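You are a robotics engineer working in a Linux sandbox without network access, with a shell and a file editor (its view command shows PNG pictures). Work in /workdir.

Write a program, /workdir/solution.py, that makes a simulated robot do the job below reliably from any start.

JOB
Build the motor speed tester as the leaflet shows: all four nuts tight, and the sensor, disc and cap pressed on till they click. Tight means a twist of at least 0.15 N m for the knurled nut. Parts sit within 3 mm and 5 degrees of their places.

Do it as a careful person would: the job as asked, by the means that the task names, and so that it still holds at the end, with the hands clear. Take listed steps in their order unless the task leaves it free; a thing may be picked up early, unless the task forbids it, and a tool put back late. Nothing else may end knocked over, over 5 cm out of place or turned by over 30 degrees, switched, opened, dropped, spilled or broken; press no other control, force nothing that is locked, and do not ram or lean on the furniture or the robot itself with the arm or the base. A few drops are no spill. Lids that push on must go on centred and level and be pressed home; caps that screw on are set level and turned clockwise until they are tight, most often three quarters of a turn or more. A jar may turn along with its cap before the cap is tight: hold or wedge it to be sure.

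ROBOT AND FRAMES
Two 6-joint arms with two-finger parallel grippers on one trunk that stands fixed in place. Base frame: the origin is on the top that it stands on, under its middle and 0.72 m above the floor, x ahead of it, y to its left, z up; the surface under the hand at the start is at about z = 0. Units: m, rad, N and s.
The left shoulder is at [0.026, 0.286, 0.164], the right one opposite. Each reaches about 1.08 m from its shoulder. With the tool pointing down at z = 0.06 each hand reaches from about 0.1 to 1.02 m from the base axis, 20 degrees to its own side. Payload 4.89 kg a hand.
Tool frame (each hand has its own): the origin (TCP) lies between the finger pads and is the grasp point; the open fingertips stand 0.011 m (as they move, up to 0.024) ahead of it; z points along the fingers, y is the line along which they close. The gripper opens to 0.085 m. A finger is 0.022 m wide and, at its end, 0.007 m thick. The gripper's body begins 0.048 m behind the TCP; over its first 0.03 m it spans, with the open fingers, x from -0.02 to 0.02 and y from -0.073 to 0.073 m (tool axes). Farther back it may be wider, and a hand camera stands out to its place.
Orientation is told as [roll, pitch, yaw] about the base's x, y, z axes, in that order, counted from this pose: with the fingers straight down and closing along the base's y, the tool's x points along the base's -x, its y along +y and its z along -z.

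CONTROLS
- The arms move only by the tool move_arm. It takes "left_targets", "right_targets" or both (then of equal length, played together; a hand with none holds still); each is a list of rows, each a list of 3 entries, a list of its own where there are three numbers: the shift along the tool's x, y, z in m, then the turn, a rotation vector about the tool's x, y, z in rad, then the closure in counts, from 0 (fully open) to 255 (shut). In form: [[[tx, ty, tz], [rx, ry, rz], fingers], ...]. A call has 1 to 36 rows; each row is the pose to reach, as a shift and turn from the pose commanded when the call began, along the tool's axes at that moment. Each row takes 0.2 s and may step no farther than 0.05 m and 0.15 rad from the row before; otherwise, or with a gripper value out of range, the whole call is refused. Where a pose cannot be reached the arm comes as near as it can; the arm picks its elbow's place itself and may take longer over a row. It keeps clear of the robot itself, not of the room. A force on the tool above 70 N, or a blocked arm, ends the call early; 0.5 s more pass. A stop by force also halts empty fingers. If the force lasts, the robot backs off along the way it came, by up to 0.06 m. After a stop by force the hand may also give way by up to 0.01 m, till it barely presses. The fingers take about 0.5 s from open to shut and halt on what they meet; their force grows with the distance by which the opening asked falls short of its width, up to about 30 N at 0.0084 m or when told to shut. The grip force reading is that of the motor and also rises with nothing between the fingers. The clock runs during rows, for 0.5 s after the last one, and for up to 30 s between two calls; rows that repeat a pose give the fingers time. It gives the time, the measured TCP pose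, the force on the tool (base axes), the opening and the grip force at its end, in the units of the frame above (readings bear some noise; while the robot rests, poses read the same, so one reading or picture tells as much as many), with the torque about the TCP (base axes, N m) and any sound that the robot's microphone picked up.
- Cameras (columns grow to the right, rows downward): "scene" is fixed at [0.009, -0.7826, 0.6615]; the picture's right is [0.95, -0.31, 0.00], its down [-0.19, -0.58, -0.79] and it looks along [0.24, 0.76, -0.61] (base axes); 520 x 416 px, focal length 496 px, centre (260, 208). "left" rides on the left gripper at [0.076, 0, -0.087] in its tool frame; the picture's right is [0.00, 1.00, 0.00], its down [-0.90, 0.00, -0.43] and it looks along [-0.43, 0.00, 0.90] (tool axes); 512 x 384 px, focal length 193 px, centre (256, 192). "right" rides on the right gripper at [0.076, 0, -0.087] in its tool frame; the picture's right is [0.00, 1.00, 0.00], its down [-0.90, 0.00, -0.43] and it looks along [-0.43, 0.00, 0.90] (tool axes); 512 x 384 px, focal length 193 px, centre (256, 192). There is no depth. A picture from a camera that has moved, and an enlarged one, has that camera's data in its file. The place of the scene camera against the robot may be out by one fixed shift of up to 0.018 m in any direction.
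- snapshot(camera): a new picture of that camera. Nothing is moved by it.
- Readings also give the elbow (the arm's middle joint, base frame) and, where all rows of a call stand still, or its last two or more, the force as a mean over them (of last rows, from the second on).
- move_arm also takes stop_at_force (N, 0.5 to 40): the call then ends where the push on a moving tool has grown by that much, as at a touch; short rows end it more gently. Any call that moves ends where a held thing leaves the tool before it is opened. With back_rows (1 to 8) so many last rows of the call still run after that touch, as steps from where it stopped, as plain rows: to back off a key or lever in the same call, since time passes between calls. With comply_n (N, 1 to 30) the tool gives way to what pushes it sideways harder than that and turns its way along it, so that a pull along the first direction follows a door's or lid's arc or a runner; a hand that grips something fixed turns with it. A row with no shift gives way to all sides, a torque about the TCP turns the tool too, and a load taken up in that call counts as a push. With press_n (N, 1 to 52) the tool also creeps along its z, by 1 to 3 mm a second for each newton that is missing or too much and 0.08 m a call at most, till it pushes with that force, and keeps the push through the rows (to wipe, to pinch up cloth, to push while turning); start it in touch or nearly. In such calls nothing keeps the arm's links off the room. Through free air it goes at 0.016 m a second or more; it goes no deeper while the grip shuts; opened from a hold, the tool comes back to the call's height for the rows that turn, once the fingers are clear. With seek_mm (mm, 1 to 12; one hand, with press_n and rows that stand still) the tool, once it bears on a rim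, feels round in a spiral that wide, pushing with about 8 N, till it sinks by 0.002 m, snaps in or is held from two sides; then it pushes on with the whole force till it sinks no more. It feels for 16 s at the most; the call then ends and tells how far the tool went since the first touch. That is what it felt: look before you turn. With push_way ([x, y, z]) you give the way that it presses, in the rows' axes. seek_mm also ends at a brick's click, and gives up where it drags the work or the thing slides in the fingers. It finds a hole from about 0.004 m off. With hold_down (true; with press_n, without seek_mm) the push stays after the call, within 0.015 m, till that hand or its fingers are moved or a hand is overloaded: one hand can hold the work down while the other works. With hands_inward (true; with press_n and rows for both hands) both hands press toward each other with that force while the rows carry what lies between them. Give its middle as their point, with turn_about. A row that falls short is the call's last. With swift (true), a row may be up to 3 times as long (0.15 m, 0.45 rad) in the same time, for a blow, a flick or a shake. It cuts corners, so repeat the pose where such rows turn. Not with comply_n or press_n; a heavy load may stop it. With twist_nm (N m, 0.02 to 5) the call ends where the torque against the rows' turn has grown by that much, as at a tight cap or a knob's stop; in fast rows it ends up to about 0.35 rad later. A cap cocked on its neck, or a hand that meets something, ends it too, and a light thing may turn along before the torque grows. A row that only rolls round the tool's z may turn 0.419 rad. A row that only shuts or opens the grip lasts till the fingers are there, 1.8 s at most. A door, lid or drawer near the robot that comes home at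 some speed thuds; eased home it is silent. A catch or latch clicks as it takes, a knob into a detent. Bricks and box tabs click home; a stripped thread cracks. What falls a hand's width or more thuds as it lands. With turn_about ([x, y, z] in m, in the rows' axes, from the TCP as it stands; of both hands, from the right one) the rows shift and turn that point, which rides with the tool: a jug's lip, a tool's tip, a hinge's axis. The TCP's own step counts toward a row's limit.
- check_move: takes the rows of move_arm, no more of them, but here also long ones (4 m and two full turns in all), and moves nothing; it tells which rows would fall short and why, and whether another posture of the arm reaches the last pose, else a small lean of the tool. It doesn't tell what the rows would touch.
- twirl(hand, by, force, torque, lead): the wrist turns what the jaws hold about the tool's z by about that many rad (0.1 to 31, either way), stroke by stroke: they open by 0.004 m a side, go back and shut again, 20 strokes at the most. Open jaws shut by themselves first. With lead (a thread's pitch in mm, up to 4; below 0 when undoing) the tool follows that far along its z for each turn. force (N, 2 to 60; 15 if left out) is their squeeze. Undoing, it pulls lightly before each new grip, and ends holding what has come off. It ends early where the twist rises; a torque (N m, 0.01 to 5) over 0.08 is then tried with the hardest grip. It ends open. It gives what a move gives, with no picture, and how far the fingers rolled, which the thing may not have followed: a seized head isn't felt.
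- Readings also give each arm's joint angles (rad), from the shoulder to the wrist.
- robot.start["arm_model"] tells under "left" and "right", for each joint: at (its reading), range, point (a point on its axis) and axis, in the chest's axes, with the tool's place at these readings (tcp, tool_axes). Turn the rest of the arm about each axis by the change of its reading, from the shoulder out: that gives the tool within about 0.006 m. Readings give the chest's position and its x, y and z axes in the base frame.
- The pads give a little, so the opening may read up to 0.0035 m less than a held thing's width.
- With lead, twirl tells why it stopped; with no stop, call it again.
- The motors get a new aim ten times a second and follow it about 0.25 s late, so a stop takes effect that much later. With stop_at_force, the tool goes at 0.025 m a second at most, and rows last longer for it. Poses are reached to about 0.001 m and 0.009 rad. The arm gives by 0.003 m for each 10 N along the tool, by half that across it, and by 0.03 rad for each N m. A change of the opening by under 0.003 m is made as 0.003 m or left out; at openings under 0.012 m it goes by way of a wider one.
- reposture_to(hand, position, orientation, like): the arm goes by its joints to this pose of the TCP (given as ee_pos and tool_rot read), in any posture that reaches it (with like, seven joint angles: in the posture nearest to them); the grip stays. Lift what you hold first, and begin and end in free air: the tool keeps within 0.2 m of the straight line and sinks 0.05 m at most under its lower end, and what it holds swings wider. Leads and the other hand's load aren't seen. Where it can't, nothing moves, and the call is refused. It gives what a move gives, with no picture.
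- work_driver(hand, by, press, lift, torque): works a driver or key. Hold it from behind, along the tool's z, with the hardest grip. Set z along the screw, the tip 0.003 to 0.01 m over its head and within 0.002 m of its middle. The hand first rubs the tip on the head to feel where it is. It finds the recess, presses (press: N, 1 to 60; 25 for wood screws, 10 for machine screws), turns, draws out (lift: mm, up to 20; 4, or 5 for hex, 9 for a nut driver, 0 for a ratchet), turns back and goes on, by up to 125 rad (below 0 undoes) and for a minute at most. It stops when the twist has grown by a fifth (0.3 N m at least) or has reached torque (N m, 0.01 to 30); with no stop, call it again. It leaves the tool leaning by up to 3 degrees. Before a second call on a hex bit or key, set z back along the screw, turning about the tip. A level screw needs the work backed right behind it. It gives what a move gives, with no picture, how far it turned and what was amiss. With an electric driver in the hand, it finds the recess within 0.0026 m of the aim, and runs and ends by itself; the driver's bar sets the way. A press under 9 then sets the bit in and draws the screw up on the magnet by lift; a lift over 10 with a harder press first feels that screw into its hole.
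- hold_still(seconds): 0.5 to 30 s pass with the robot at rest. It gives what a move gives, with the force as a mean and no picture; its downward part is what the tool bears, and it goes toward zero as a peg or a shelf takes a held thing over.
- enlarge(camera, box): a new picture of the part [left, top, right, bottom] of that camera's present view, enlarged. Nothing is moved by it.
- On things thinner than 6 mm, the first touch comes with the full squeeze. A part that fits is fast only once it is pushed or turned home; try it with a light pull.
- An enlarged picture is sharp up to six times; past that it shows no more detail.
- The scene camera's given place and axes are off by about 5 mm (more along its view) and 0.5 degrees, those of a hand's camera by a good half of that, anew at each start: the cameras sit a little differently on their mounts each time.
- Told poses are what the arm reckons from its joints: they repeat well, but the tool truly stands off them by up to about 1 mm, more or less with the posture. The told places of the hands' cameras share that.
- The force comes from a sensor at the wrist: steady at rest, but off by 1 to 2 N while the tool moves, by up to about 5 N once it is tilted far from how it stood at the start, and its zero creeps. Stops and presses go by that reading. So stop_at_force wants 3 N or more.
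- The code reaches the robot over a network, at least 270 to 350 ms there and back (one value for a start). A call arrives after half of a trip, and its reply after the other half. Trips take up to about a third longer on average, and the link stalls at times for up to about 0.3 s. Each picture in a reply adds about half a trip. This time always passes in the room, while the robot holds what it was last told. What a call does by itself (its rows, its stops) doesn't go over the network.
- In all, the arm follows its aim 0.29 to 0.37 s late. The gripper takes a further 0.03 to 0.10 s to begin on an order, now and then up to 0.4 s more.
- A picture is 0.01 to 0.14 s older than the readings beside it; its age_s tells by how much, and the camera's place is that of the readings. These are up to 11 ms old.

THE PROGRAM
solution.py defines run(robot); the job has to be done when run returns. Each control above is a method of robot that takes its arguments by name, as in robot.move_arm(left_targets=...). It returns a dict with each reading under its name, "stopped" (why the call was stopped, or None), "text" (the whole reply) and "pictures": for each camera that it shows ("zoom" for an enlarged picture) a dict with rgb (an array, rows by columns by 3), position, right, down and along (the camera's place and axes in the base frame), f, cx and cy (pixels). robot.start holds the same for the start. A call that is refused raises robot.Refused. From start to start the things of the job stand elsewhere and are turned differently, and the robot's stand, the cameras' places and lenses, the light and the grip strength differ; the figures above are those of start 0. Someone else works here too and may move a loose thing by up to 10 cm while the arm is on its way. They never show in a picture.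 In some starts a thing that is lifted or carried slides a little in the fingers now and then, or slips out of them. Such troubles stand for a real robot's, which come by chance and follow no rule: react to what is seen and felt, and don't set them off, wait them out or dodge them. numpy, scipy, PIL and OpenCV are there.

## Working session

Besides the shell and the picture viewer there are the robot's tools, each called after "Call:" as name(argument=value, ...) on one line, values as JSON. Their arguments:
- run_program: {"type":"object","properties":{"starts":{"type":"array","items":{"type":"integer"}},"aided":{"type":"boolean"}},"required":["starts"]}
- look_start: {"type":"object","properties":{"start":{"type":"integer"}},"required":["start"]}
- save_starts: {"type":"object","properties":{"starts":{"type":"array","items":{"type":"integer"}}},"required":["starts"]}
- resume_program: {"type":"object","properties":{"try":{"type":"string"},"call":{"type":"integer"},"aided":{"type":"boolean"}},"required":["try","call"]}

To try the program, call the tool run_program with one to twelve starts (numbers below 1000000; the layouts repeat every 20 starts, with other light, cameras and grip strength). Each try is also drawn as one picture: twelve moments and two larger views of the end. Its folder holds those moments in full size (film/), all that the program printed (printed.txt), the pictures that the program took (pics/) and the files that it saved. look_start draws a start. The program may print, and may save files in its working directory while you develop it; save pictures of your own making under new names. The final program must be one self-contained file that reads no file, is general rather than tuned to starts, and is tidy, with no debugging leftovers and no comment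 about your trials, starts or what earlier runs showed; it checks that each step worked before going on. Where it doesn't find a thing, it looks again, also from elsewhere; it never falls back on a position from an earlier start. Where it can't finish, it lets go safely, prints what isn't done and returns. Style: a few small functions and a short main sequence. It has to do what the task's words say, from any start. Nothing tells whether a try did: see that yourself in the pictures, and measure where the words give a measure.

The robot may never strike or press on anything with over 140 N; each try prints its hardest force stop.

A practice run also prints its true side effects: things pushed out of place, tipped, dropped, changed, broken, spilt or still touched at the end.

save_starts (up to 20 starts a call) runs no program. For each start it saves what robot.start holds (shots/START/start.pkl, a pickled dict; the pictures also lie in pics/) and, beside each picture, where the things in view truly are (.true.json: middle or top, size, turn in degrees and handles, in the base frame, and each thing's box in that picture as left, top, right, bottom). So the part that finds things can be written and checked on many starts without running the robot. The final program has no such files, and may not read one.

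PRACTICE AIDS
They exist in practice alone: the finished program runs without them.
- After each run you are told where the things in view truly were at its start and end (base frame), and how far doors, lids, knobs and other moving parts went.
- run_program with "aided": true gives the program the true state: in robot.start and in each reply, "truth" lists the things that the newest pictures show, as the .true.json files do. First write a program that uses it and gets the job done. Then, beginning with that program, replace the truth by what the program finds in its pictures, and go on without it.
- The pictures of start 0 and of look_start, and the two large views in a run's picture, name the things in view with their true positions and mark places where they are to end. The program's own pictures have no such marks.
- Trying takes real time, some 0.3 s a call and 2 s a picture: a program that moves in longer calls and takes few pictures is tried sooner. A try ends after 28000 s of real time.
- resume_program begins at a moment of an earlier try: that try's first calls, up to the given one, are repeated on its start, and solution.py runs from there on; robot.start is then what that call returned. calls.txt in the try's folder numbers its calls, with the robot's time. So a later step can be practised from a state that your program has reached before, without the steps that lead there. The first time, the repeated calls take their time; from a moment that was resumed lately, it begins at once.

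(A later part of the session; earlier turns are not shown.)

```bash
cd /workdir; cat tab.py; python3 tab.py; cat ba.py; cat grid.py
```

```text
import json,pickle,glob
for s in range(20):
    d=pickle.load(open(f'shots/{s}/start.pkl','rb'))
    t=json.load(open(f'shots/{s}/pics/000_scene.true.json'))['things']
    p=d['pictures']['scene']
    print('==',s,'L',d['left_ee_pos'],'R',d['right_ee_pos'],'scene',p['position'],p['along'],p['f'],p['rgb'].shape, d['pictures']['left']['f'],d['pictures']['right']['f'], d['chest position'])
    for x in t:
        print('   ',x['name'],x['centre'],x['size'],x['yaw'],x['tilt'],x['foot_top_z'], {k:v for k,v in x.items() if k not in('name','centre','size','yaw','tilt','foot_top_z','box')} or '')
== 0 L [0.5377, 0.1593, 0.3042] R [0.4902, -0.2731, 0.3035] scene [ 0.009  -0.7826  0.6615] [ 0.2432  0.7554 -0.6084] 496.0 (416, 520, 3) 193.0 193.0 [0.0001, 0.0001, 0.1641]
    steel base [0.167, 0.124, 0.06] [0.2, 0.084, 0.12] 106.0 0 [0.0, 0.12] 
    square post [0.356, 0.036, 0.053] [0.015, 0.015, 0.09] -89.0 0 [0.008, 0.098] 
    square post [0.4, 0.037, 0.053] [0.015, 0.015, 0.09] -89.0 0 [0.008, 0.098] 
    square post [0.357, -0.008, 0.053] [0.015, 0.015, 0.09] -89.0 0 [0.008, 0.098] 
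    square post [0.401, -0.007, 0.053] [0.015, 0.015, 0.09] -89.0 0 [0.008, 0.098] 
    top plate [0.485, 0.184, 0.008] [0.188, 0.074, 0.015] -5.0 0 [0.0, 0.015] 
    test motor [0.377, -0.212, 0.059] [0.04, 0.058, 0.118] 37.0 0 [0.0, 0.118] 
    speed sensor [0.494, -0.361, 0.01] [0.022, 0.028, 0.02] -110.0 0 [0.0, 0.02] 
    striped disc [0.33, -0.348, 0.009] [0.092, 0.092, 0.018] -29.0 0 [0.0, 0.018] 
    knurled nut [0.353, 0.202, 0.007] [0.022, 0.022, 0.014] 56.0 0 [0.0, 0.014] 
    knurled nut [0.156, -0.156, 0.007] [0.022, 0.022, 0.014] 149.0 0 [0.0, 0.014] 
    knurled nut [0.203, -0.023, 0.007] [0.022, 0.022, 0.014] -130.0 0 [0.0, 0.014] 
    knurled nut [0.338, 0.149, 0.007] [0.022, 0.022, 0.014] 88.0 0 [0.0, 0.014] 
    speed tester leaflet [0.626, -0.1, 0.133] [0.42, 0.193, 0.265] -90.0 0 [0.0, 0.265] 
    plate rest [0.47, -0.1, 0.006] [0.122, 0.056, 0.012] -90.0 0 [0.0, 0.012] 
    relay [0.419, -0.462, 0.013] [0.024, 0.019, 0.025] -90.0 0 [0.0, 0.025] 
== 1 L [0.3945, 0.5213, 0.2873] R [0.4744, 0.0123, 0.3221] scene [0.1412 1.0406 0.7708] [ 0.1727 -0.583  -0.7939] 510.9 (416, 520, 3) 193.0 193.0 [0.0, 0.0001, 0.1641]
    steel base [0.265, 0.457, 0.06] [0.2, 0.084, 0.12] -16.0 0 [0.0, 0.12] 
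    square post [0.383, 0.703, 0.053] [0.015, 0.015, 0.09] -121.0 0 [0.008, 0.098] 
    square post [0.42, 0.68, 0.053] [0.015, 0.015, 0.09] -121.0 0 [0.008, 0.098] 
    square post [0.36, 0.665, 0.053] [0.015, 0.015, 0.09] -121.0 0 [0.008, 0.098] 
    square post [0.397, 0.642, 0.053] [0.015, 0.015, 0.09] -121.0 0 [0.008, 0.098] 
    top plate [0.474, 0.412, 0.019] [0.188, 0.074, 0.015] 87.0 0 [0.012, 0.027] 
    test motor [0.315, 0.205, 0.059] [0.04, 0.058, 0.118] -12.0 0 [0.0, 0.118] 
    speed sensor [0.261, 0.275, 0.01] [0.022, 0.028, 0.02] 178.0 0 [0.0, 0.02] 
    striped disc [0.349, 0.309, 0.009] [0.092, 0.092, 0.018] -91.0 0 [0.0, 0.018] 
    shaft cap [0.387, 0.209, 0.01] [0.026, 0.026, 0.019] -166.0 0 [0.0, 0.019] 
    knurled nut [0.19, 0.669, 0.007] [0.022, 0.022, 0.014] -8.0 0 [0.0, 0.014] 
    knurled nut [0.215, 0.766, 0.007] [0.022, 0.022, 0.014] 110.0 0 [0.0, 0.014] 
    knurled nut [0.218, 0.602, 0.007] [0.022, 0.022, 0.014] 34.0 0 [0.0, 0.014] 
    knurled nut [0.309, 0.564, 0.007] [0.022, 0.022, 0.014] -15.0 0 [0.0, 0.014] 
    control board leaflet [0.626, -0.09, 0.133] [0.42, 0.193, 0.265] -90.0 0 [0.0, 0.265] 
    plate rest [0.486, 0.442, 0.006] [0.122, 0.056, 0.012] -82.0 0 [0.0, 0.012] 
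== 2 L [0.4747, 0.0203, 0.3003] R [0.5596, -0.5173, 0.2492] scene [0.0787 0.6506 0.6209] [ 0.2967 -0.7273 -0.6188] 571.5 (416, 520, 3) 193.0 193.0 [0.0001, -0.0001, 0.164]
    steel base [0.252, -0.086, 0.06] [0.2, 0.084, 0.12] 129.0 0 [0.0, 0.12] 
    square post [0.358, 0.12, 0.053] [0.015, 0.015, 0.09] -53.0 0 [0.008, 0.098] 
    square post [0.393, 0.146, 0.053] [0.015, 0.015, 0.09] -53.0 0 [0.008, 0.098] 
    square post [0.384, 0.085, 0.053] [0.015, 0.015, 0.09] -53.0 0 [0.008, 0.098] 
    square post [0.42, 0.111, 0.053] [0.015, 0.015, 0.09] -53.0 0 [0.008, 0.098] 
    top plate [0.47, -0.1, 0.02] [0.188, 0.074, 0.015] -90.0 0 [0.012, 0.027] 
    test motor [0.438, -0.333, 0.059] [0.04, 0.058, 0.118] 170.0 0 [0.0, 0.118] 
    speed sensor [0.31, -0.23, 0.01] [0.022, 0.028, 0.02] -101.0 0 [0.0, 0.02] 
    striped disc [0.288, -0.357, 0.009] [0.092, 0.092, 0.018] 4.0 0 [0.0, 0.018] 
    shaft cap [0.439, -0.402, 0.01] [0.026, 0.026, 0.019] -180.0 0 [0.0, 0.019] 
    knurled nut [0.209, 0.09, 0.007] [0.022, 0.022, 0.014] 63.0 0 [0.0, 0.014] 
    knurled nut [0.403, -0.064, 0.007] [0.022, 0.022, 0.014] -166.0 0 [0.0, 0.014] 
    knurled nut [0.498, 0.055, 0.007] [0.022, 0.022, 0.014] -26.0 0 [0.0, 0.014] 
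    knurled nut [0.286, 0.25, 0.007] [0.022, 0.022, 0.014] -65.0 0 [0.0, 0.014] 
    fuse [0.491, -0.508, 0.016] [0.029, 0.009, 0.028] -90.0 0 [0.002, 0.03] 
    control board leaflet [0.626, -0.69, 0.133] [0.42, 0.193, 0.265] -90.0 0 [0.0, 0.265] 
== 3 L [0.4695, -0.071, 0.2624] R [0.3658, -0.5543, 0.3457] scene [ 0.1058 -0.4031  1.0042] [ 0.2535  0.1681 -0.9526] 571.5 (416, 520, 3) 193.0 193.0 [-0.0001, -0.0, 0.164]
    steel base [0.219, -0.085, 0.06] [0.2, 0.084, 0.12] -77.0 0 [0.0, 0.12] 
    square post [0.373, -0.02, 0.053] [0.015, 0.015, 0.09] -72.0 0 [0.008, 0.098] 
    square post [0.414, -0.006, 0.053] [0.015, 0.015, 0.09] -72.0 0 [0.008, 0.098] 
    square post [0.386, -0.061, 0.053] [0.015, 0.015, 0.09] -72.0 0 [0.008, 0.098] 
    square post [0.428, -0.048, 0.053] [0.015, 0.015, 0.09] -72.0 0 [0.008, 0.098] 
    top plate [0.479, -0.197, 0.02] [0.188, 0.074, 0.015] -90.0 0 [0.012, 0.027] 
    test motor [0.363, -0.485, 0.059] [0.04, 0.058, 0.118] -174.0 0 [0.0, 0.118] 
    speed sensor [0.223, -0.48, 0.01] [0.022, 0.028, 0.02] 178.0 0 [0.0, 0.02] 
    striped disc [0.36, -0.352, 0.009] [0.092, 0.092, 0.018] 49.0 0 [0.0, 0.018] 
    shaft cap [0.491, -0.426, 0.01] [0.026, 0.026, 0.019] 139.0 0 [0.0, 0.019] 
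    knurled nut [0.351, -0.191, 0.007] [0.022, 0.022, 0.014] -63.0 0 [0.0, 0.014] 
    knurled nut [0.294, -0.234, 0.007] [0.022, 0.022, 0.014] -11.0 0 [0.0, 0.014] 
    knurled nut [0.272, 0.093, 0.007] [0.022, 0.022, 0.014] -161.0 0 [0.0, 0.014] 
    knurled nut [0.463, 0.098, 0.007] [0.022, 0.022, 0.014] 17.0 0 [0.0, 0.014] 
    peg board [0.4, -0.034, 0.013] [0.08, 0.08, 0.026] -72.0 0 [0.0, 0.026] 
    plate rest [0.479, -0.197, 0.006] [0.122, 0.056, 0.012] -90.0 0 [0.0, 0.012] 
== 4 L [0.5579, -0.0618, 0.3107] R [0.469, -0.5499, 0.3015] scene [-0.0409  0.0912  1.0257] [ 0.3124 -0.3603 -0.879 ] 467.1 (416, 520, 3) 193.0 193.0 [-0.0, 0.0002, 0.1639]
    steel base [0.175, -0.154, 0.06] [0.2, 0.084, 0.12] 174.0 0 [0.0, 0.12] 
    square post [0.362, 0.118, 0.053] [0.015, 0.015, 0.09] -74.0 0 [0.008, 0.098] 
    square post [0.405, 0.129, 0.053] [0.015, 0.015, 0.09] -74.0 0 [0.008, 0.098] 
    square post [0.374, 0.075, 0.053] [0.015, 0.015, 0.09] -74.0 0 [0.008, 0.098] 
    square post [0.416, 0.087, 0.053] [0.015, 0.015, 0.09] -74.0 0 [0.008, 0.098] 
    top plate [0.415, -0.117, 0.02] [0.188, 0.074, 0.015] -88.0 0 [0.012, 0.027] 
    test motor [0.473, -0.379, 0.059] [0.04, 0.058, 0.118] -74.0 0 [0.0, 0.118] 
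    speed sensor [0.445, -0.281, 0.01] [0.022, 0.028, 0.02] -73.0 0 [0.0, 0.02] 
    striped disc [0.236, -0.306, 0.009] [0.092, 0.092, 0.018] -180.0 0 [0.0, 0.018] 
    shaft cap [0.127, -0.308, 0.01] [0.026, 0.026, 0.019] -24.0 0 [0.0, 0.019] 
    knurled nut [0.223, 0.018, 0.007] [0.022, 0.022, 0.014] 27.0 0 [0.0, 0.014] 
    knurled nut [0.277, 0.069, 0.007] [0.022, 0.022, 0.014] -136.0 0 [0.0, 0.014] 
    knurled nut [0.23, 0.104, 0.007] [0.022, 0.022, 0.014] 176.0 0 [0.0, 0.014] 
    speed tester leaflet [0.586, -0.112, 0.133] [0.42, 0.193, 0.265] -90.0 0 [0.0, 0.265] 
    control board leaflet [0.576, -0.69, 0.133] [0.42, 0.193, 0.265] -90.0 0 [0.0, 0.265] 
    fuse [0.441, -0.508, 0.016] [0.029, 0.009, 0.028] -90.0 0 [0.002, 0.03] 
== 5 L [0.2078, 0.9116, 0.3231] R [0.3881, 0.0099, 0.3599] scene [0.0327 1.324  0.4871] [ 0.244  -0.9079 -0.3408] 571.5 (416, 520, 3) 193.0 193.0 [0.0, 0.0001, 0.1639]
    steel base [0.331, 0.467, 0.06] [0.2, 0.084, 0.12] -96.0 0 [0.0, 0.12] 
    square post [0.373, 0.762, 0.053] [0.015, 0.015, 0.09] -108.0 0 [0.008, 0.098] 
    square post [0.415, 0.748, 0.053] [0.015, 0.015, 0.09] -108.0 0 [0.008, 0.098] 
    square post [0.36, 0.72, 0.053] [0.015, 0.015, 0.09] -108.0 0 [0.008, 0.098] 
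    square post [0.402, 0.706, 0.053] [0.015, 0.015, 0.09] -108.0 0 [0.008, 0.098] 
    top plate [0.461, 0.528, 0.019] [0.188, 0.074, 0.015] 90.0 0 [0.012, 0.027] 
    test motor [0.477, 0.275, 0.059] [0.04, 0.058, 0.118] -148.0 0 [0.0, 0.118] 
    speed sensor [0.172, 0.385, 0.01] [0.022, 0.028, 0.02] 153.0 0 [0.0, 0.02] 
    striped disc [0.368, 0.253, 0.009] [0.092, 0.092, 0.018] 84.0 0 [0.0, 0.018] 
    shaft cap [0.19, 0.316, 0.01] [0.026, 0.026, 0.019] -67.0 0 [0.0, 0.019] 
    knurled nut [0.173, 0.584, 0.007] [0.022, 0.022, 0.014] -107.0 0 [0.0, 0.014] 
    knurled nut [0.451, 0.648, 0.007] [0.022, 0.022, 0.014] -157.0 0 [0.0, 0.014] 
    knurled nut [0.297, 0.632, 0.007] [0.022, 0.022, 0.014] 56.0 0 [0.0, 0.014] 
    knurled nut [0.245, 0.601, 0.007] [0.022, 0.022, 0.014] 38.0 0 [0.0, 0.014] 
    orange banana plug [0.279, 0.905, 0.006] [0.011, 0.011, 0.05] -90.0 90 [0.0, 0.011] 
    orange banana plug [0.279, 0.935, 0.006] [0.011, 0.011, 0.05] -90.0 90 [0.0, 0.011] 
== 6 L [0.2069, 0.9221, 0.3767] R [0.388, 0.0204, 0.366] scene [-0.1689  1.278   0.5043] [ 0.4316 -0.8011 -0.4148] 501.8 (416, 520, 3) 193.0 193.0 [0.0, 0.0001, 0.164]
    steel base [0.296, 0.517, 0.06] [0.2, 0.084, 0.12] -84.0 0 [0.0, 0.12] 
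    square post [0.38, 0.755, 0.053] [0.015, 0.015, 0.09] -97.0 0 [0.008, 0.098] 
    square post [0.423, 0.749, 0.053] [0.015, 0.015, 0.09] -97.0 0 [0.008, 0.098] 
    square post [0.374, 0.712, 0.053] [0.015, 0.015, 0.09] -97.0 0 [0.008, 0.098] 
    square post [0.418, 0.706, 0.053] [0.015, 0.015, 0.09] -97.0 0 [0.008, 0.098] 
    top plate [0.142, 0.728, 0.008] [0.188, 0.074, 0.015] 102.0 0 [0.0, 0.015] 
    test motor [0.379, 0.325, 0.059] [0.04, 0.058, 0.118] 82.0 0 [0.0, 0.118] 
    speed sensor [0.168, 0.311, 0.01] [0.022, 0.028, 0.02] 68.0 0 [0.0, 0.02] 
    striped disc [0.27, 0.312, 0.009] [0.092, 0.092, 0.018] -89.0 0 [0.0, 0.018] 
    shaft cap [0.199, 0.415, 0.01] [0.026, 0.026, 0.019] 96.0 0 [0.0, 0.019] 
    knurled nut [0.311, 0.847, 0.007] [0.022, 0.022, 0.014] -35.0 0 [0.0, 0.014] 
    knurled nut [0.369, 0.837, 0.007] [0.022, 0.022, 0.014] -90.0 0 [0.0, 0.014] 
    knurled nut [0.421, 0.642, 0.007] [0.022, 0.022, 0.014] -138.0 0 [0.0, 0.014] 
    knurled nut [0.321, 0.708, 0.007] [0.022, 0.022, 0.014] 135.0 0 [0.0, 0.014] 
    control board leaflet [0.576, -0.04, 0.133] [0.42, 0.193, 0.265] -90.0 0 [0.0, 0.265] 
    fuse [0.405, 0.142, 0.016] [0.029, 0.009, 0.028] -90.0 0 [0.002, 0.03] 
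== 7 L [0.5548, 0.0831, 0.3269] R [0.5479, -0.3879, 0.2959] scene [0.0435 0.0285 1.0481] [ 0.2868 -0.1808 -0.9408] 443.4 (416, 520, 3) 193.0 193.0 [-0.0001, -0.0, 0.1638]
    steel base [0.362, -0.123, 0.06] [0.2, 0.084, 0.12] -92.0 0 [0.0, 0.12] 
    square post [0.336, 0.13, 0.053] [0.015, 0.015, 0.09] -125.0 0 [0.008, 0.098] 
    square post [0.373, 0.105, 0.053] [0.015, 0.015, 0.09] -125.0 0 [0.008, 0.098] 
    square post [0.311, 0.093, 0.053] [0.015, 0.015, 0.09] -125.0 0 [0.008, 0.098] 
    square post [0.348, 0.068, 0.053] [0.015, 0.015, 0.09] -125.0 0 [0.008, 0.098] 
    top plate [0.249, -0.072, 0.008] [0.188, 0.074, 0.015] 89.0 0 [0.0, 0.015] 
    test motor [0.594, -0.378, 0.059] [0.04, 0.058, 0.118] -80.0 0 [0.0, 0.118] 
    speed sensor [0.475, -0.204, 0.01] [0.022, 0.028, 0.02] -121.0 0 [0.0, 0.02] 
    striped disc [0.348, -0.334, 0.009] [0.092, 0.092, 0.018] -97.0 0 [0.0, 0.018] 
    shaft cap [0.203, -0.237, 0.01] [0.026, 0.026, 0.019] 92.0 0 [0.0, 0.019] 
    knurled nut [0.21, 0.067, 0.007] [0.022, 0.022, 0.014] 176.0 0 [0.0, 0.014] 
    knurled nut [0.473, 0.026, 0.007] [0.022, 0.022, 0.014] 37.0 0 [0.0, 0.014] 
    knurled nut [0.514, 0.17, 0.007] [0.022, 0.022, 0.014] -8.0 0 [0.0, 0.014] 
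    knurled nut [0.207, 0.143, 0.007] [0.022, 0.022, 0.014] -110.0 0 [0.0, 0.014] 
    fuse [0.491, -0.508, 0.016] [0.029, 0.009, 0.028] -90.0 0 [0.002, 0.03] 
    speed tester leaflet [0.619, -0.096, 0.133] [0.42, 0.193, 0.265] -89.0 0 [0.0, 0.265] 
== 8 L [0.5589, -0.0469, 0.3171] R [0.5225, -0.5729, 0.3161] scene [0.0579 0.004  1.0225] [ 0.3288 -0.1655 -0.9298] 399.9 (416, 520, 3) 193.0 193.0 [-0.0001, 0.0001, 0.1639]
    steel base [0.376, -0.126, 0.06] [0.2, 0.084, 0.12] -88.0 0 [0.0, 0.12] 
    square post [0.308, 0.11, 0.053] [0.015, 0.015, 0.09] -83.0 0 [0.008, 0.098] 
    square post [0.351, 0.115, 0.053] [0.015, 0.015, 0.09] -83.0 0 [0.008, 0.098] 
    square post [0.313, 0.066, 0.053] [0.015, 0.015, 0.09] -83.0 0 [0.008, 0.098] 
    square post [0.356, 0.071, 0.053] [0.015, 0.015, 0.09] -83.0 0 [0.008, 0.098] 
    top plate [0.194, -0.105, 0.008] [0.188, 0.074, 0.015] 57.0 0 [0.0, 0.015] 
    test motor [0.402, -0.321, 0.059] [0.04, 0.058, 0.118] -174.0 0 [0.0, 0.118] 
    speed sensor [0.487, -0.218, 0.01] [0.022, 0.028, 0.02] -172.0 0 [0.0, 0.02] 
    striped disc [0.221, -0.338, 0.009] [0.092, 0.092, 0.018] 44.0 0 [0.0, 0.018] 
    shaft cap [0.381, -0.388, 0.01] [0.026, 0.026, 0.019] -141.0 0 [0.0, 0.019] 
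    knurled nut [0.414, 0.14, 0.007] [0.022, 0.022, 0.014] -161.0 0 [0.0, 0.014] 
    knurled nut [0.49, 0.146, 0.007] [0.022, 0.022, 0.014] -82.0 0 [0.0, 0.014] 
    knurled nut [0.321, 0.018, 0.007] [0.022, 0.022, 0.014] -94.0 0 [0.0, 0.014] 
    knurled nut [0.171, 0.038, 0.007] [0.022, 0.022, 0.014] -109.0 0 [0.0, 0.014] 
    speed tester leaflet [0.626, -0.086, 0.133] [0.42, 0.193, 0.265] -89.0 0 [0.0, 0.265] 
    control board leaflet [0.626, -0.69, 0.133] [0.42, 0.193, 0.265] -90.0 0 [0.0, 0.265] 
== 9 L [0.4654, 0.0941, 0.3924] R [0.5268, -0.4266, 0.297] scene [0.0662 0.0903 1.0937] [ 0.2007 -0.2771 -0.9397] 442.5 (416, 520, 3) 193.0 193.0 [-0.0001, 0.0002, 0.1639]
    steel base [0.351, -0.13, 0.06] [0.2, 0.084, 0.12] -74.0 0 [0.0, 0.12] 
    square post [0.396, 0.112, 0.053] [0.015, 0.015, 0.09] -58.0 0 [0.008, 0.098] 
    square post [0.434, 0.135, 0.053] [0.015, 0.015, 0.09] -58.0 0 [0.008, 0.098] 
    square post [0.42, 0.075, 0.053] [0.015, 0.015, 0.09] -58.0 0 [0.008, 0.098] 
    square post [0.457, 0.098, 0.053] [0.015, 0.015, 0.09] -58.0 0 [0.008, 0.098] 
    top plate [0.418, 0.248, 0.008] [0.188, 0.074, 0.015] 172.0 0 [0.0, 0.015] 
    test motor [0.522, -0.387, 0.059] [0.04, 0.058, 0.118] -129.0 0 [0.0, 0.118] 
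    speed sensor [0.437, -0.293, 0.01] [0.022, 0.028, 0.02] 171.0 0 [0.0, 0.02] 
    striped disc [0.267, -0.381, 0.009] [0.092, 0.092, 0.018] 169.0 0 [0.0, 0.018] 
    shaft cap [0.166, -0.276, 0.01] [0.026, 0.026, 0.019] 20.0 0 [0.0, 0.019] 
    knurled nut [0.224, -0.01, 0.007] [0.022, 0.022, 0.014] -174.0 0 [0.0, 0.014] 
< truncated lines 174-258 >
... nut [0.568, 0.807, 0.007] [0.022, 0.022, 0.014] 62.0 0 [0.0, 0.014] 
    knurled nut [0.211, 0.555, 0.007] [0.022, 0.022, 0.014] 33.0 0 [0.0, 0.014] 
    fuse [0.455, 0.092, 0.016] [0.029, 0.009, 0.028] -90.0 0 [0.002, 0.03] 
    fuse [0.491, 0.092, 0.016] [0.029, 0.009, 0.028] -90.0 0 [0.002, 0.03] 
    fuse block [0.473, 0.092, 0.005] [0.048, 0.06, 0.009] -90.0 0 [0.0, 0.009] 
    relay [0.419, 0.138, 0.013] [0.024, 0.019, 0.025] -90.0 0 [0.0, 0.025] 
== 15 L [0.387, -0.0264, 0.3655] R [0.518, -0.5503, 0.3106] scene [-0.0976 -0.0199  1.066 ] [ 0.4043 -0.243  -0.8817] 505.6 (416, 520, 3) 193.0 193.0 [0.0, -0.0, 0.164]
    steel base [0.338, -0.129, 0.06] [0.2, 0.084, 0.12] -67.0 0 [0.0, 0.12] 
    square post [0.363, 0.068, 0.053] [0.015, 0.015, 0.09] -95.0 0 [0.008, 0.098] 
    square post [0.406, 0.064, 0.053] [0.015, 0.015, 0.09] -95.0 0 [0.008, 0.098] 
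    square post [0.359, 0.024, 0.053] [0.015, 0.015, 0.09] -95.0 0 [0.008, 0.098] 
    square post [0.403, 0.02, 0.053] [0.015, 0.015, 0.09] -95.0 0 [0.008, 0.098] 
    top plate [0.475, -0.114, 0.02] [0.188, 0.074, 0.015] -91.0 0 [0.012, 0.027] 
    test motor [0.136, -0.203, 0.059] [0.04, 0.058, 0.118] 158.0 0 [0.0, 0.118] 
    speed sensor [0.439, -0.368, 0.01] [0.022, 0.028, 0.02] -64.0 0 [0.0, 0.02] 
    striped disc [0.3, -0.313, 0.009] [0.092, 0.092, 0.018] -105.0 0 [0.0, 0.018] 
    shaft cap [0.198, -0.435, 0.01] [0.026, 0.026, 0.019] -68.0 0 [0.0, 0.019] 
    knurled nut [0.357, 0.187, 0.007] [0.022, 0.022, 0.014] 177.0 0 [0.0, 0.014] 
    knurled nut [0.177, -0.086, 0.007] [0.022, 0.022, 0.014] 92.0 0 [0.0, 0.014] 
    knurled nut [0.206, 0.101, 0.007] [0.022, 0.022, 0.014] 120.0 0 [0.0, 0.014] 
    knurled nut [0.229, -0.086, 0.007] [0.022, 0.022, 0.014] 101.0 0 [0.0, 0.014] 
    control board leaflet [0.626, -0.69, 0.133] [0.42, 0.193, 0.265] -90.0 0 [0.0, 0.265] 
    fuse [0.491, -0.508, 0.016] [0.029, 0.009, 0.028] -90.0 0 [0.002, 0.03] 
== 16 L [0.5588, -0.0483, 0.322] R [0.3836, -0.4837, 0.3484] scene [ 0.0238 -0.0431  0.9929] [ 0.2787 -0.135  -0.9508] 454.5 (416, 520, 3) 193.0 193.0 [-0.0, -0.0001, 0.164]
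    steel base [0.228, -0.086, 0.06] [0.2, 0.084, 0.12] 72.0 0 [0.0, 0.12] 
    square post [0.303, 0.117, 0.053] [0.015, 0.015, 0.09] -102.0 0 [0.008, 0.098] 
    square post [0.346, 0.107, 0.053] [0.015, 0.015, 0.09] -102.0 0 [0.008, 0.098] 
    square post [0.294, 0.074, 0.053] [0.015, 0.015, 0.09] -102.0 0 [0.008, 0.098] 
    square post [0.337, 0.064, 0.053] [0.015, 0.015, 0.09] -102.0 0 [0.008, 0.098] 
    top plate [0.365, -0.1, 0.02] [0.188, 0.074, 0.015] -86.0 0 [0.012, 0.027] 
    test motor [0.374, -0.403, 0.059] [0.04, 0.058, 0.118] 120.0 0 [0.0, 0.118] 
    speed sensor [0.529, -0.33, 0.01] [0.022, 0.028, 0.02] -68.0 0 [0.0, 0.02] 
    striped disc [0.274, -0.286, 0.009] [0.092, 0.092, 0.018] -167.0 0 [0.0, 0.018] 
    shaft cap [0.157, -0.243, 0.01] [0.026, 0.026, 0.019] -32.0 0 [0.0, 0.019] 
    knurled nut [0.104, -0.022, 0.007] [0.022, 0.022, 0.014] -65.0 0 [0.0, 0.014] 
    knurled nut [0.334, 0.196, 0.007] [0.022, 0.022, 0.014] 72.0 0 [0.0, 0.014] 
    knurled nut [0.085, -0.103, 0.007] [0.022, 0.022, 0.014] 72.0 0 [0.0, 0.014] 
    knurled nut [0.144, 0.076, 0.007] [0.022, 0.022, 0.014] -140.0 0 [0.0, 0.014] 
    speed tester leaflet [0.534, -0.067, 0.133] [0.42, 0.193, 0.265] -90.0 0 [0.0, 0.265] 
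    fuse [0.391, -0.508, 0.016] [0.029, 0.009, 0.028] -90.0 0 [0.002, 0.03] 
== 17 L [0.4745, 0.0143, 0.2844] R [0.4895, -0.4724, 0.2966] scene [ 0.1439 -0.1269  0.9847] [ 0.2107 -0.0622 -0.9756] 489.6 (416, 520, 3) 193.0 193.0 [0.0002, -0.0, 0.164]
    steel base [0.313, -0.152, 0.06] [0.2, 0.084, 0.12] 174.0 0 [0.0, 0.12] 
    square post [0.389, 0.042, 0.053] [0.015, 0.015, 0.09] -82.0 0 [0.008, 0.098] 
    square post [0.432, 0.049, 0.053] [0.015, 0.015, 0.09] -82.0 0 [0.008, 0.098] 
    square post [0.395, -0.001, 0.053] [0.015, 0.015, 0.09] -82.0 0 [0.008, 0.098] 
    square post [0.439, 0.005, 0.053] [0.015, 0.015, 0.09] -82.0 0 [0.008, 0.098] 
    top plate [0.188, 0.037, 0.008] [0.188, 0.074, 0.015] -87.0 0 [0.0, 0.015] 
    test motor [0.406, -0.284, 0.059] [0.04, 0.058, 0.118] 95.0 0 [0.0, 0.118] 
    speed sensor [0.412, -0.36, 0.01] [0.022, 0.028, 0.02] 132.0 0 [0.0, 0.02] 
    striped disc [0.246, -0.342, 0.009] [0.092, 0.092, 0.018] 142.0 0 [0.0, 0.018] 
    shaft cap [0.477, -0.337, 0.01] [0.026, 0.026, 0.019] -167.0 0 [0.0, 0.019] 
    knurled nut [0.216, 0.144, 0.007] [0.022, 0.022, 0.014] -176.0 0 [0.0, 0.014] 
    knurled nut [0.156, -0.123, 0.007] [0.022, 0.022, 0.014] -9.0 0 [0.0, 0.014] 
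    knurled nut [0.188, 0.03, 0.007] [0.022, 0.022, 0.014] -106.0 0 [0.0, 0.014] 
    knurled nut [0.318, -0.052, 0.007] [0.022, 0.022, 0.014] 27.0 0 [0.0, 0.014] 
    fuse [0.491, -0.508, 0.016] [0.029, 0.009, 0.028] -90.0 0 [0.002, 0.03] 
    fuse [0.455, -0.508, 0.016] [0.029, 0.009, 0.028] -90.0 0 [0.002, 0.03] 
== 18 L [0.4747, -0.0031, 0.3971] R [0.3988, -0.4594, 0.3591] scene [ 0.1327 -0.8253  0.6173] [ 0.2338  0.8074 -0.5417] 500.3 (416, 520, 3) 193.0 193.0 [0.0001, -0.0001, 0.1642]
    steel base [0.351, -0.091, 0.06] [0.2, 0.084, 0.12] -95.0 0 [0.0, 0.12] 
    square post [0.366, 0.105, 0.053] [0.015, 0.015, 0.09] -82.0 0 [0.008, 0.098] 
    square post [0.41, 0.111, 0.053] [0.015, 0.015, 0.09] -82.0 0 [0.008, 0.098] 
    square post [0.372, 0.062, 0.053] [0.015, 0.015, 0.09] -82.0 0 [0.008, 0.098] 
    square post [0.416, 0.068, 0.053] [0.015, 0.015, 0.09] -82.0 0 [0.008, 0.098] 
    top plate [0.467, -0.145, 0.02] [0.188, 0.074, 0.015] -95.0 0 [0.012, 0.027] 
    test motor [0.372, -0.268, 0.059] [0.04, 0.058, 0.118] 171.0 0 [0.0, 0.118] 
    speed sensor [0.51, -0.36, 0.01] [0.022, 0.028, 0.02] 157.0 0 [0.0, 0.02] 
    striped disc [0.186, -0.302, 0.009] [0.092, 0.092, 0.018] 49.0 0 [0.0, 0.018] 
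    shaft cap [0.447, -0.313, 0.01] [0.026, 0.026, 0.019] 26.0 0 [0.0, 0.019] 
    knurled nut [0.229, 0.123, 0.007] [0.022, 0.022, 0.014] -123.0 0 [0.0, 0.014] 
    knurled nut [0.265, 0.07, 0.007] [0.022, 0.022, 0.014] 156.0 0 [0.0, 0.014] 
    knurled nut [0.248, -0.193, 0.007] [0.022, 0.022, 0.014] 134.0 0 [0.0, 0.014] 
    knurled nut [0.249, -0.107, 0.007] [0.022, 0.022, 0.014] 73.0 0 [0.0, 0.014] 
    relay [0.419, -0.462, 0.013] [0.024, 0.019, 0.025] -90.0 0 [0.0, 0.025] 
    motor driver [0.367, -0.462, 0.012] [0.024, 0.022, 0.023] -90.0 0 [0.0, 0.023] 
== 19 L [0.4474, 0.467, 0.3024] R [0.3882, 0.0165, 0.3644] scene [-0.1191  1.1676  1.1568] [ 0.3466 -0.5429 -0.7649] 539.7 (416, 520, 3) 193.0 193.0 [0.0001, 0.0, 0.1639]
    steel base [0.341, 0.613, 0.06] [0.2, 0.084, 0.12] -100.0 0 [0.0, 0.12] 
    square post [0.368, 0.86, 0.053] [0.015, 0.015, 0.09] -120.0 0 [0.008, 0.098] 
    square post [0.406, 0.838, 0.053] [0.015, 0.015, 0.09] -120.0 0 [0.008, 0.098] 
    square post [0.346, 0.821, 0.053] [0.015, 0.015, 0.09] -120.0 0 [0.008, 0.098] 
    square post [0.384, 0.8, 0.053] [0.015, 0.015, 0.09] -120.0 0 [0.008, 0.098] 
    top plate [0.469, 0.609, 0.02] [0.188, 0.074, 0.015] -90.0 0 [0.012, 0.027] 
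    test motor [0.23, 0.389, 0.059] [0.04, 0.058, 0.118] -152.0 0 [0.0, 0.118] 
    speed sensor [0.321, 0.424, 0.01] [0.022, 0.028, 0.02] -177.0 0 [0.0, 0.02] 
    striped disc [0.406, 0.411, 0.009] [0.092, 0.092, 0.018] 166.0 0 [0.0, 0.018] 
    shaft cap [0.365, 0.313, 0.01] [0.026, 0.026, 0.019] -84.0 0 [0.0, 0.019] 
    knurled nut [0.275, 0.749, 0.007] [0.022, 0.022, 0.014] 166.0 0 [0.0, 0.014] 
    knurled nut [0.232, 0.803, 0.007] [0.022, 0.022, 0.014] -16.0 0 [0.0, 0.014] 
    knurled nut [0.235, 0.651, 0.007] [0.022, 0.022, 0.014] -18.0 0 [0.0, 0.014] 
    knurled nut [0.191, 0.507, 0.007] [0.022, 0.022, 0.014] 109.0 0 [0.0, 0.014] 
    speed tester leaflet [0.637, 0.624, 0.133] [0.42, 0.193, 0.265] -91.0 0 [0.0, 0.265] 
    plate rest [0.469, 0.609, 0.006] [0.122, 0.056, 0.012] -90.0 0 [0.0, 0.012] 
import pickle,sys,numpy as np,cv2
from scipy.optimize import least_squares
from scipy.spatial.transform import Rotation as Rot
def L(n): return pickle.load(open(n+'.pkl','rb'))
def cam(pic,c):
    A=np.stack([pic['right'],pic['down'],pic['along']],1)
    return pic['position']+A@c[:3], A@Rot.from_rotvec(c[3:6]).as_matrix()
def pr(pic,c,P):
    o,A=cam(pic,c); d=(P-o)@A; x=d[...,:2]/d[...,2:]
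    if len(c)>6: x=x*(1+c[6]+c[7]*(x**2).sum(-1,keepdims=True))
    return x*pic['f']+[pic['cx'],pic['cy']]
def circle(x,y,z,r,n=32):
    a=np.arange(n)*2*np.pi/n; N=np.stack([np.cos(a),np.sin(a),0*a],1); return np.hstack([[x,y,z]+r*N,N])
def line(a,b,z,n=10):
    a=np.array(a);b=np.array(b); t=np.linspace(.12,.88,n)[:,None]; d=(b-a)/np.linalg.norm(b-a)
    return np.hstack([a+t*(b-a),np.full((n,1),z),np.tile([d[1],-d[0],0],(n,1))])
def rect(x,y,z,w,h,n=8):
    c=[(x-w/2,y-h/2),(x+w/2,y-h/2),(x+w/2,y+h/2),(x-w/2,y+h/2)]
    return np.vstack([line(c[i],c[(i+1)%4],z,n) for i in range(4)])
def place(M,x,y,yaw):
    R=Rot.from_euler('z',yaw).as_matrix(); return np.hstack([M[:,:3]@R.T+[x,y,0],M[:,3:]@R.T])
def measure(pic,c,M,reach):
    img=pic.setdefault('blur',cv2.GaussianBlur(pic['rgb'].astype(np.float32),(0,0),0.8))
    p=pr(pic,c,M[:,:3]); T=np.cross(M[:,3:],[0,0,1]); t=pr(pic,c,M[:,:3]+1e-4*T)-p; t/=np.linalg.norm(t,axis=1,keepdims=True); n=np.stack([t[:,1],-t[:,0]],1)
    s=np.arange(-reach,reach+.01,.25); uv=(p[:,None]+s[None,:,None]*n[:,None]-.5).astype(np.float32)
    v=cv2.remap(img,uv[...,0],uv[...,1],cv2.INTER_CUBIC)
    g=np.linalg.norm(v[:,4:]-v[:,:-4],axis=2); s=s[2:-2]
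    k=g[:,1:-1].argmax(1)+1; i=np.arange(len(k)); a,b,d=g[i,k-1],g[i,k],g[i,k+1]
    off=s[k]+.25*np.clip(.5*(a-d)/(a-2*b+d-1e-9),-1,1)
    ok=(b>6)&(b>=a)&(b>=d)&(p[:,0]>reach)&(p[:,0]<512-reach)&(p[:,1]>reach)&(p[:,1]<384-reach)
    return p+off[:,None]*n,n,ok
def solve(groups,par,free,sched=(14,10,6,4,3,2.5),prior={}):
    names=list(free)
    def cv(p): return np.array([p[k] for k in ['tx','ty','tz','rx','ry','rz','df','k1']])
    for reach in sched:
        obs=[[measure(pic,cv(par),f(par),reach) for pic in pics] for f,pics in groups]
        def res(x):
            p=dict(par,**dict(zip(names,x))); out=[]
            for (f,pics),ob in zip(groups,obs):
                M=f(p)
                for pic,(q,n,ok) in zip(pics,ob): out.append((((pr(pic,cv(p),M[:,:3])-q)*n).sum(1))[ok])
            out.append([(p[k]-m)/s for k,(m,s) in prior.items()])
            return np.concatenate(out)
        r=least_squares(res,[par[k] for k in names],loss='cauchy',f_scale=max(.4,reach/6),x_scale=1e-3)
        par.update(zip(names,r.x))
    e=res(r.x); print('n',len(e),'med',np.median(abs(e)),'in',np.mean(abs(e)<1))
    return par
def draw(pic,c,M,name=None):
    im=cv2.resize(pic['rgb'][:,:,::-1],None,fx=2,fy=2)
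    for u,v in pr(pic,c,M[:,:3]): cv2.circle(im,(int(u*2),int(v*2)),1,(0,0,255),-1)
    if name: cv2.imwrite(name,im)
    return im
def disc(p):
    out=[]
    for k in range(24):
        a=k*np.pi/12; w=p['dw']
        e=lambda r,t:(r*np.cos(a+t),r*np.sin(a+t))
        c=[e(p['dr0'],-w),e(p['dr1'],-w),e(p['dr1'],w),e(p['dr0'],w)]
        out+=[line(c[i],c[(i+1)%4],p['dz'],3)[1:2] if i%2 else line(c[i],c[(i+1)%4],p['dz'],2) for i in range(4)]
    return place(np.vstack(out),p['dx'],p['dy'],p['da'])
def plate(p):
    z=p['pz']; M=[circle(0,0,z,p['pR']),rect(p['sx'],0,z,p['sw'],p['sh'],5)]
    for a in (-1,1):
        M+=[line((-.06,a*p['pw']),(.06,a*p['pw']),z,20),line((a*p['pl'],-.037),(a*p['pl'],.037),p['pz2'],12)]
        for b in (-1,1): M+=[circle(a*p['hx'],b*p['hy'],p['pz2'],p['hr'],12),line((a*.066,b*p['pW']),(a*.094,b*p['pW']),p['pz2'],5)]
    return place(np.vstack(M),p['px'],p['py'],p['pa'])
def posts(p):
    return np.vstack([place(np.vstack([circle(0,0,p['qz'],p['qr'],16),rect(0,0,p['qz'],p['qw'],p['qw'],4)]),p[f'qx{i}'],p[f'qy{i}'],p['qa']) for i in range(4)])
def base(p):
    M=[rect(0,0,p['bz'],p['bl'],p['bw'],15)]
    return place(np.vstack(M),p['bx'],p['by'],p['ba'])
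def studs(p):
    return place(np.vstack([circle(a*p['hx'],b*p['hy'],p['tz2'],p['tr'],12) for a in(-1,1) for b in(-1,1)]),p['bx'],p['by'],p['ba'])
def nut(p): return place(np.vstack([circle(0,0,p['nz'],p['nr']),circle(0,0,p['nz'],p['nh'],16)]),p['nx'],p['ny'],0)
if __name__=='__main__':
  for s in (7,27):
    R=f'runs/007_start{s}/'; G=lambda n,k:[L(R+f'{n}{i}z') for i in range(k)]
    p=dict(tx=0,ty=0,tz=0,rx=0,ry=0,rz=0,df=0,k1=0,dx=.348,dy=-.334,da=np.radians(-97+3.75),dz=.003,dr0=.033,dr1=.0445,dw=np.pi/48,
      px=.249,py=-.072,pa=np.radians(89),pz=.006,pz2=.006,pR=.019,sx=-.039,sw=.009,sh=.021,pw=.029,pl=.094,pW=.037,hx=.08,hy=.025,hr=.0037,
      qz=.098,qr=.0037,qw=.015,qa=np.radians(-125),bx=.362,by=-.123,ba=np.radians(-92),bz=.012,bl=.2,bw=.084,tz2=.12,tr=.0022,nx=.207,ny=.143,nz=.014,nr=.0105,nh=.003)
    for i,(x,y) in enumerate([(.336,.13),(.373,.105),(.311,.093),(.348,.068)]): p[f'qx{i}']=x;p[f'qy{i}']=y
    C=['tx','ty','tz','rx','ry','rz']; pri={k:(0,.003) for k in C}
    gq=(posts,G('posts',4)); gp=(plate,G('plate',4)); gd=(disc,G('disc',4)+G('discb',3)); gb=(base,G('base',2)); gs=(studs,G('base',2)); gn=(nut,G('nut',3))
    solve([gp,gb],p,C+['px','py','pa','bx','by','ba'],prior=pri,sched=(14,14,10,8,6,4))
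    Q=[k for k in p if k[0]=='q' and k!='qz']
    solve([gq],p,[k for k in Q if k[1] in 'xy'],sched=(12,10,6,4))
    best=[]
    for da in np.arange(0,15,1.5):
        p['da']=np.radians(-97+da); q,n,ok=measure(gd[1][0],np.array([p[k] for k in C]),disc(p),3); best.append((ok.sum(),p['da']))
    p['da']=max(best)[1]
    solve([gd],p,['dx','dy','da','dr0','dr1'],sched=(5,5,4,3))
    solve([gp],p,['px','py','pa','sx','sw','sh','hx','hy','pw','pR'],sched=(6,5,4,3))
    solve([gn],p,['nx','ny'],sched=(12,10,6))
    solve([gq,gp,gd,gb,gs,gn],p,[k for k in p if k not in('qz','df','k1')],sched=(4,3,2.5,2.5),prior=pri)
    print({k:round(float(v)*1000,2) for k,v in p.items()}); print(np.degrees([p['da'],p['pa'],p['ba'],p['qa']]))
    c=np.array([p[k] for k in C]); pickle.dump(p,open(f'cal{s}.pkl','wb'))
    for n,(f,g) in zip('qpdbsn',[gq,gp,gd,gb,gs,gn]): draw(g[1],c,f(p),f'pics/fit_{n}.png')
    solve([gq,gp,gd,gb,gs,gn],p,[k for k in p if k not in('qz',)],sched=(2.5,2.5),prior=pri)
    print({k:round(float(v)*1000,2) for k,v in p.items()})
import sys,cv2,numpy as np
# grid.py out ncols [flip] files...
out=sys.argv[1]; nc=int(sys.argv[2]); fs=sys.argv[3:]
flip=False; W,H=512,384
if fs[0]=='flip': flip=True; fs=fs[1:]
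if fs[0].startswith('w='): W=int(fs[0][2:]); H=W*3//4; fs=fs[1:]
ims=[]
for f in fs:
    im=cv2.imread(f)
    if im is None: im=np.zeros((H,W,3),np.uint8)
    if flip: im=im[::-1,::-1]
    s=min(W/im.shape[1],H/im.shape[0]); im=cv2.resize(im,(int(im.shape[1]*s),int(im.shape[0]*s)),interpolation=cv2.INTER_AREA if s<1 else cv2.INTER_CUBIC)
    c=np.zeros((H,W,3),np.uint8); c[:im.shape[0],:im.shape[1]]=im
    cv2.putText(c,f.split('/')[-1][:-4],(3,14),0,.5,(0,255,255),1)
    ims.append(c)
while len(ims)%nc: ims.append(np.zeros((H,W,3),np.uint8))
cv2.imwrite(out,np.vstack([np.hstack(ims[i:i+nc]) for i in range(0,len(ims),nc)]))
```

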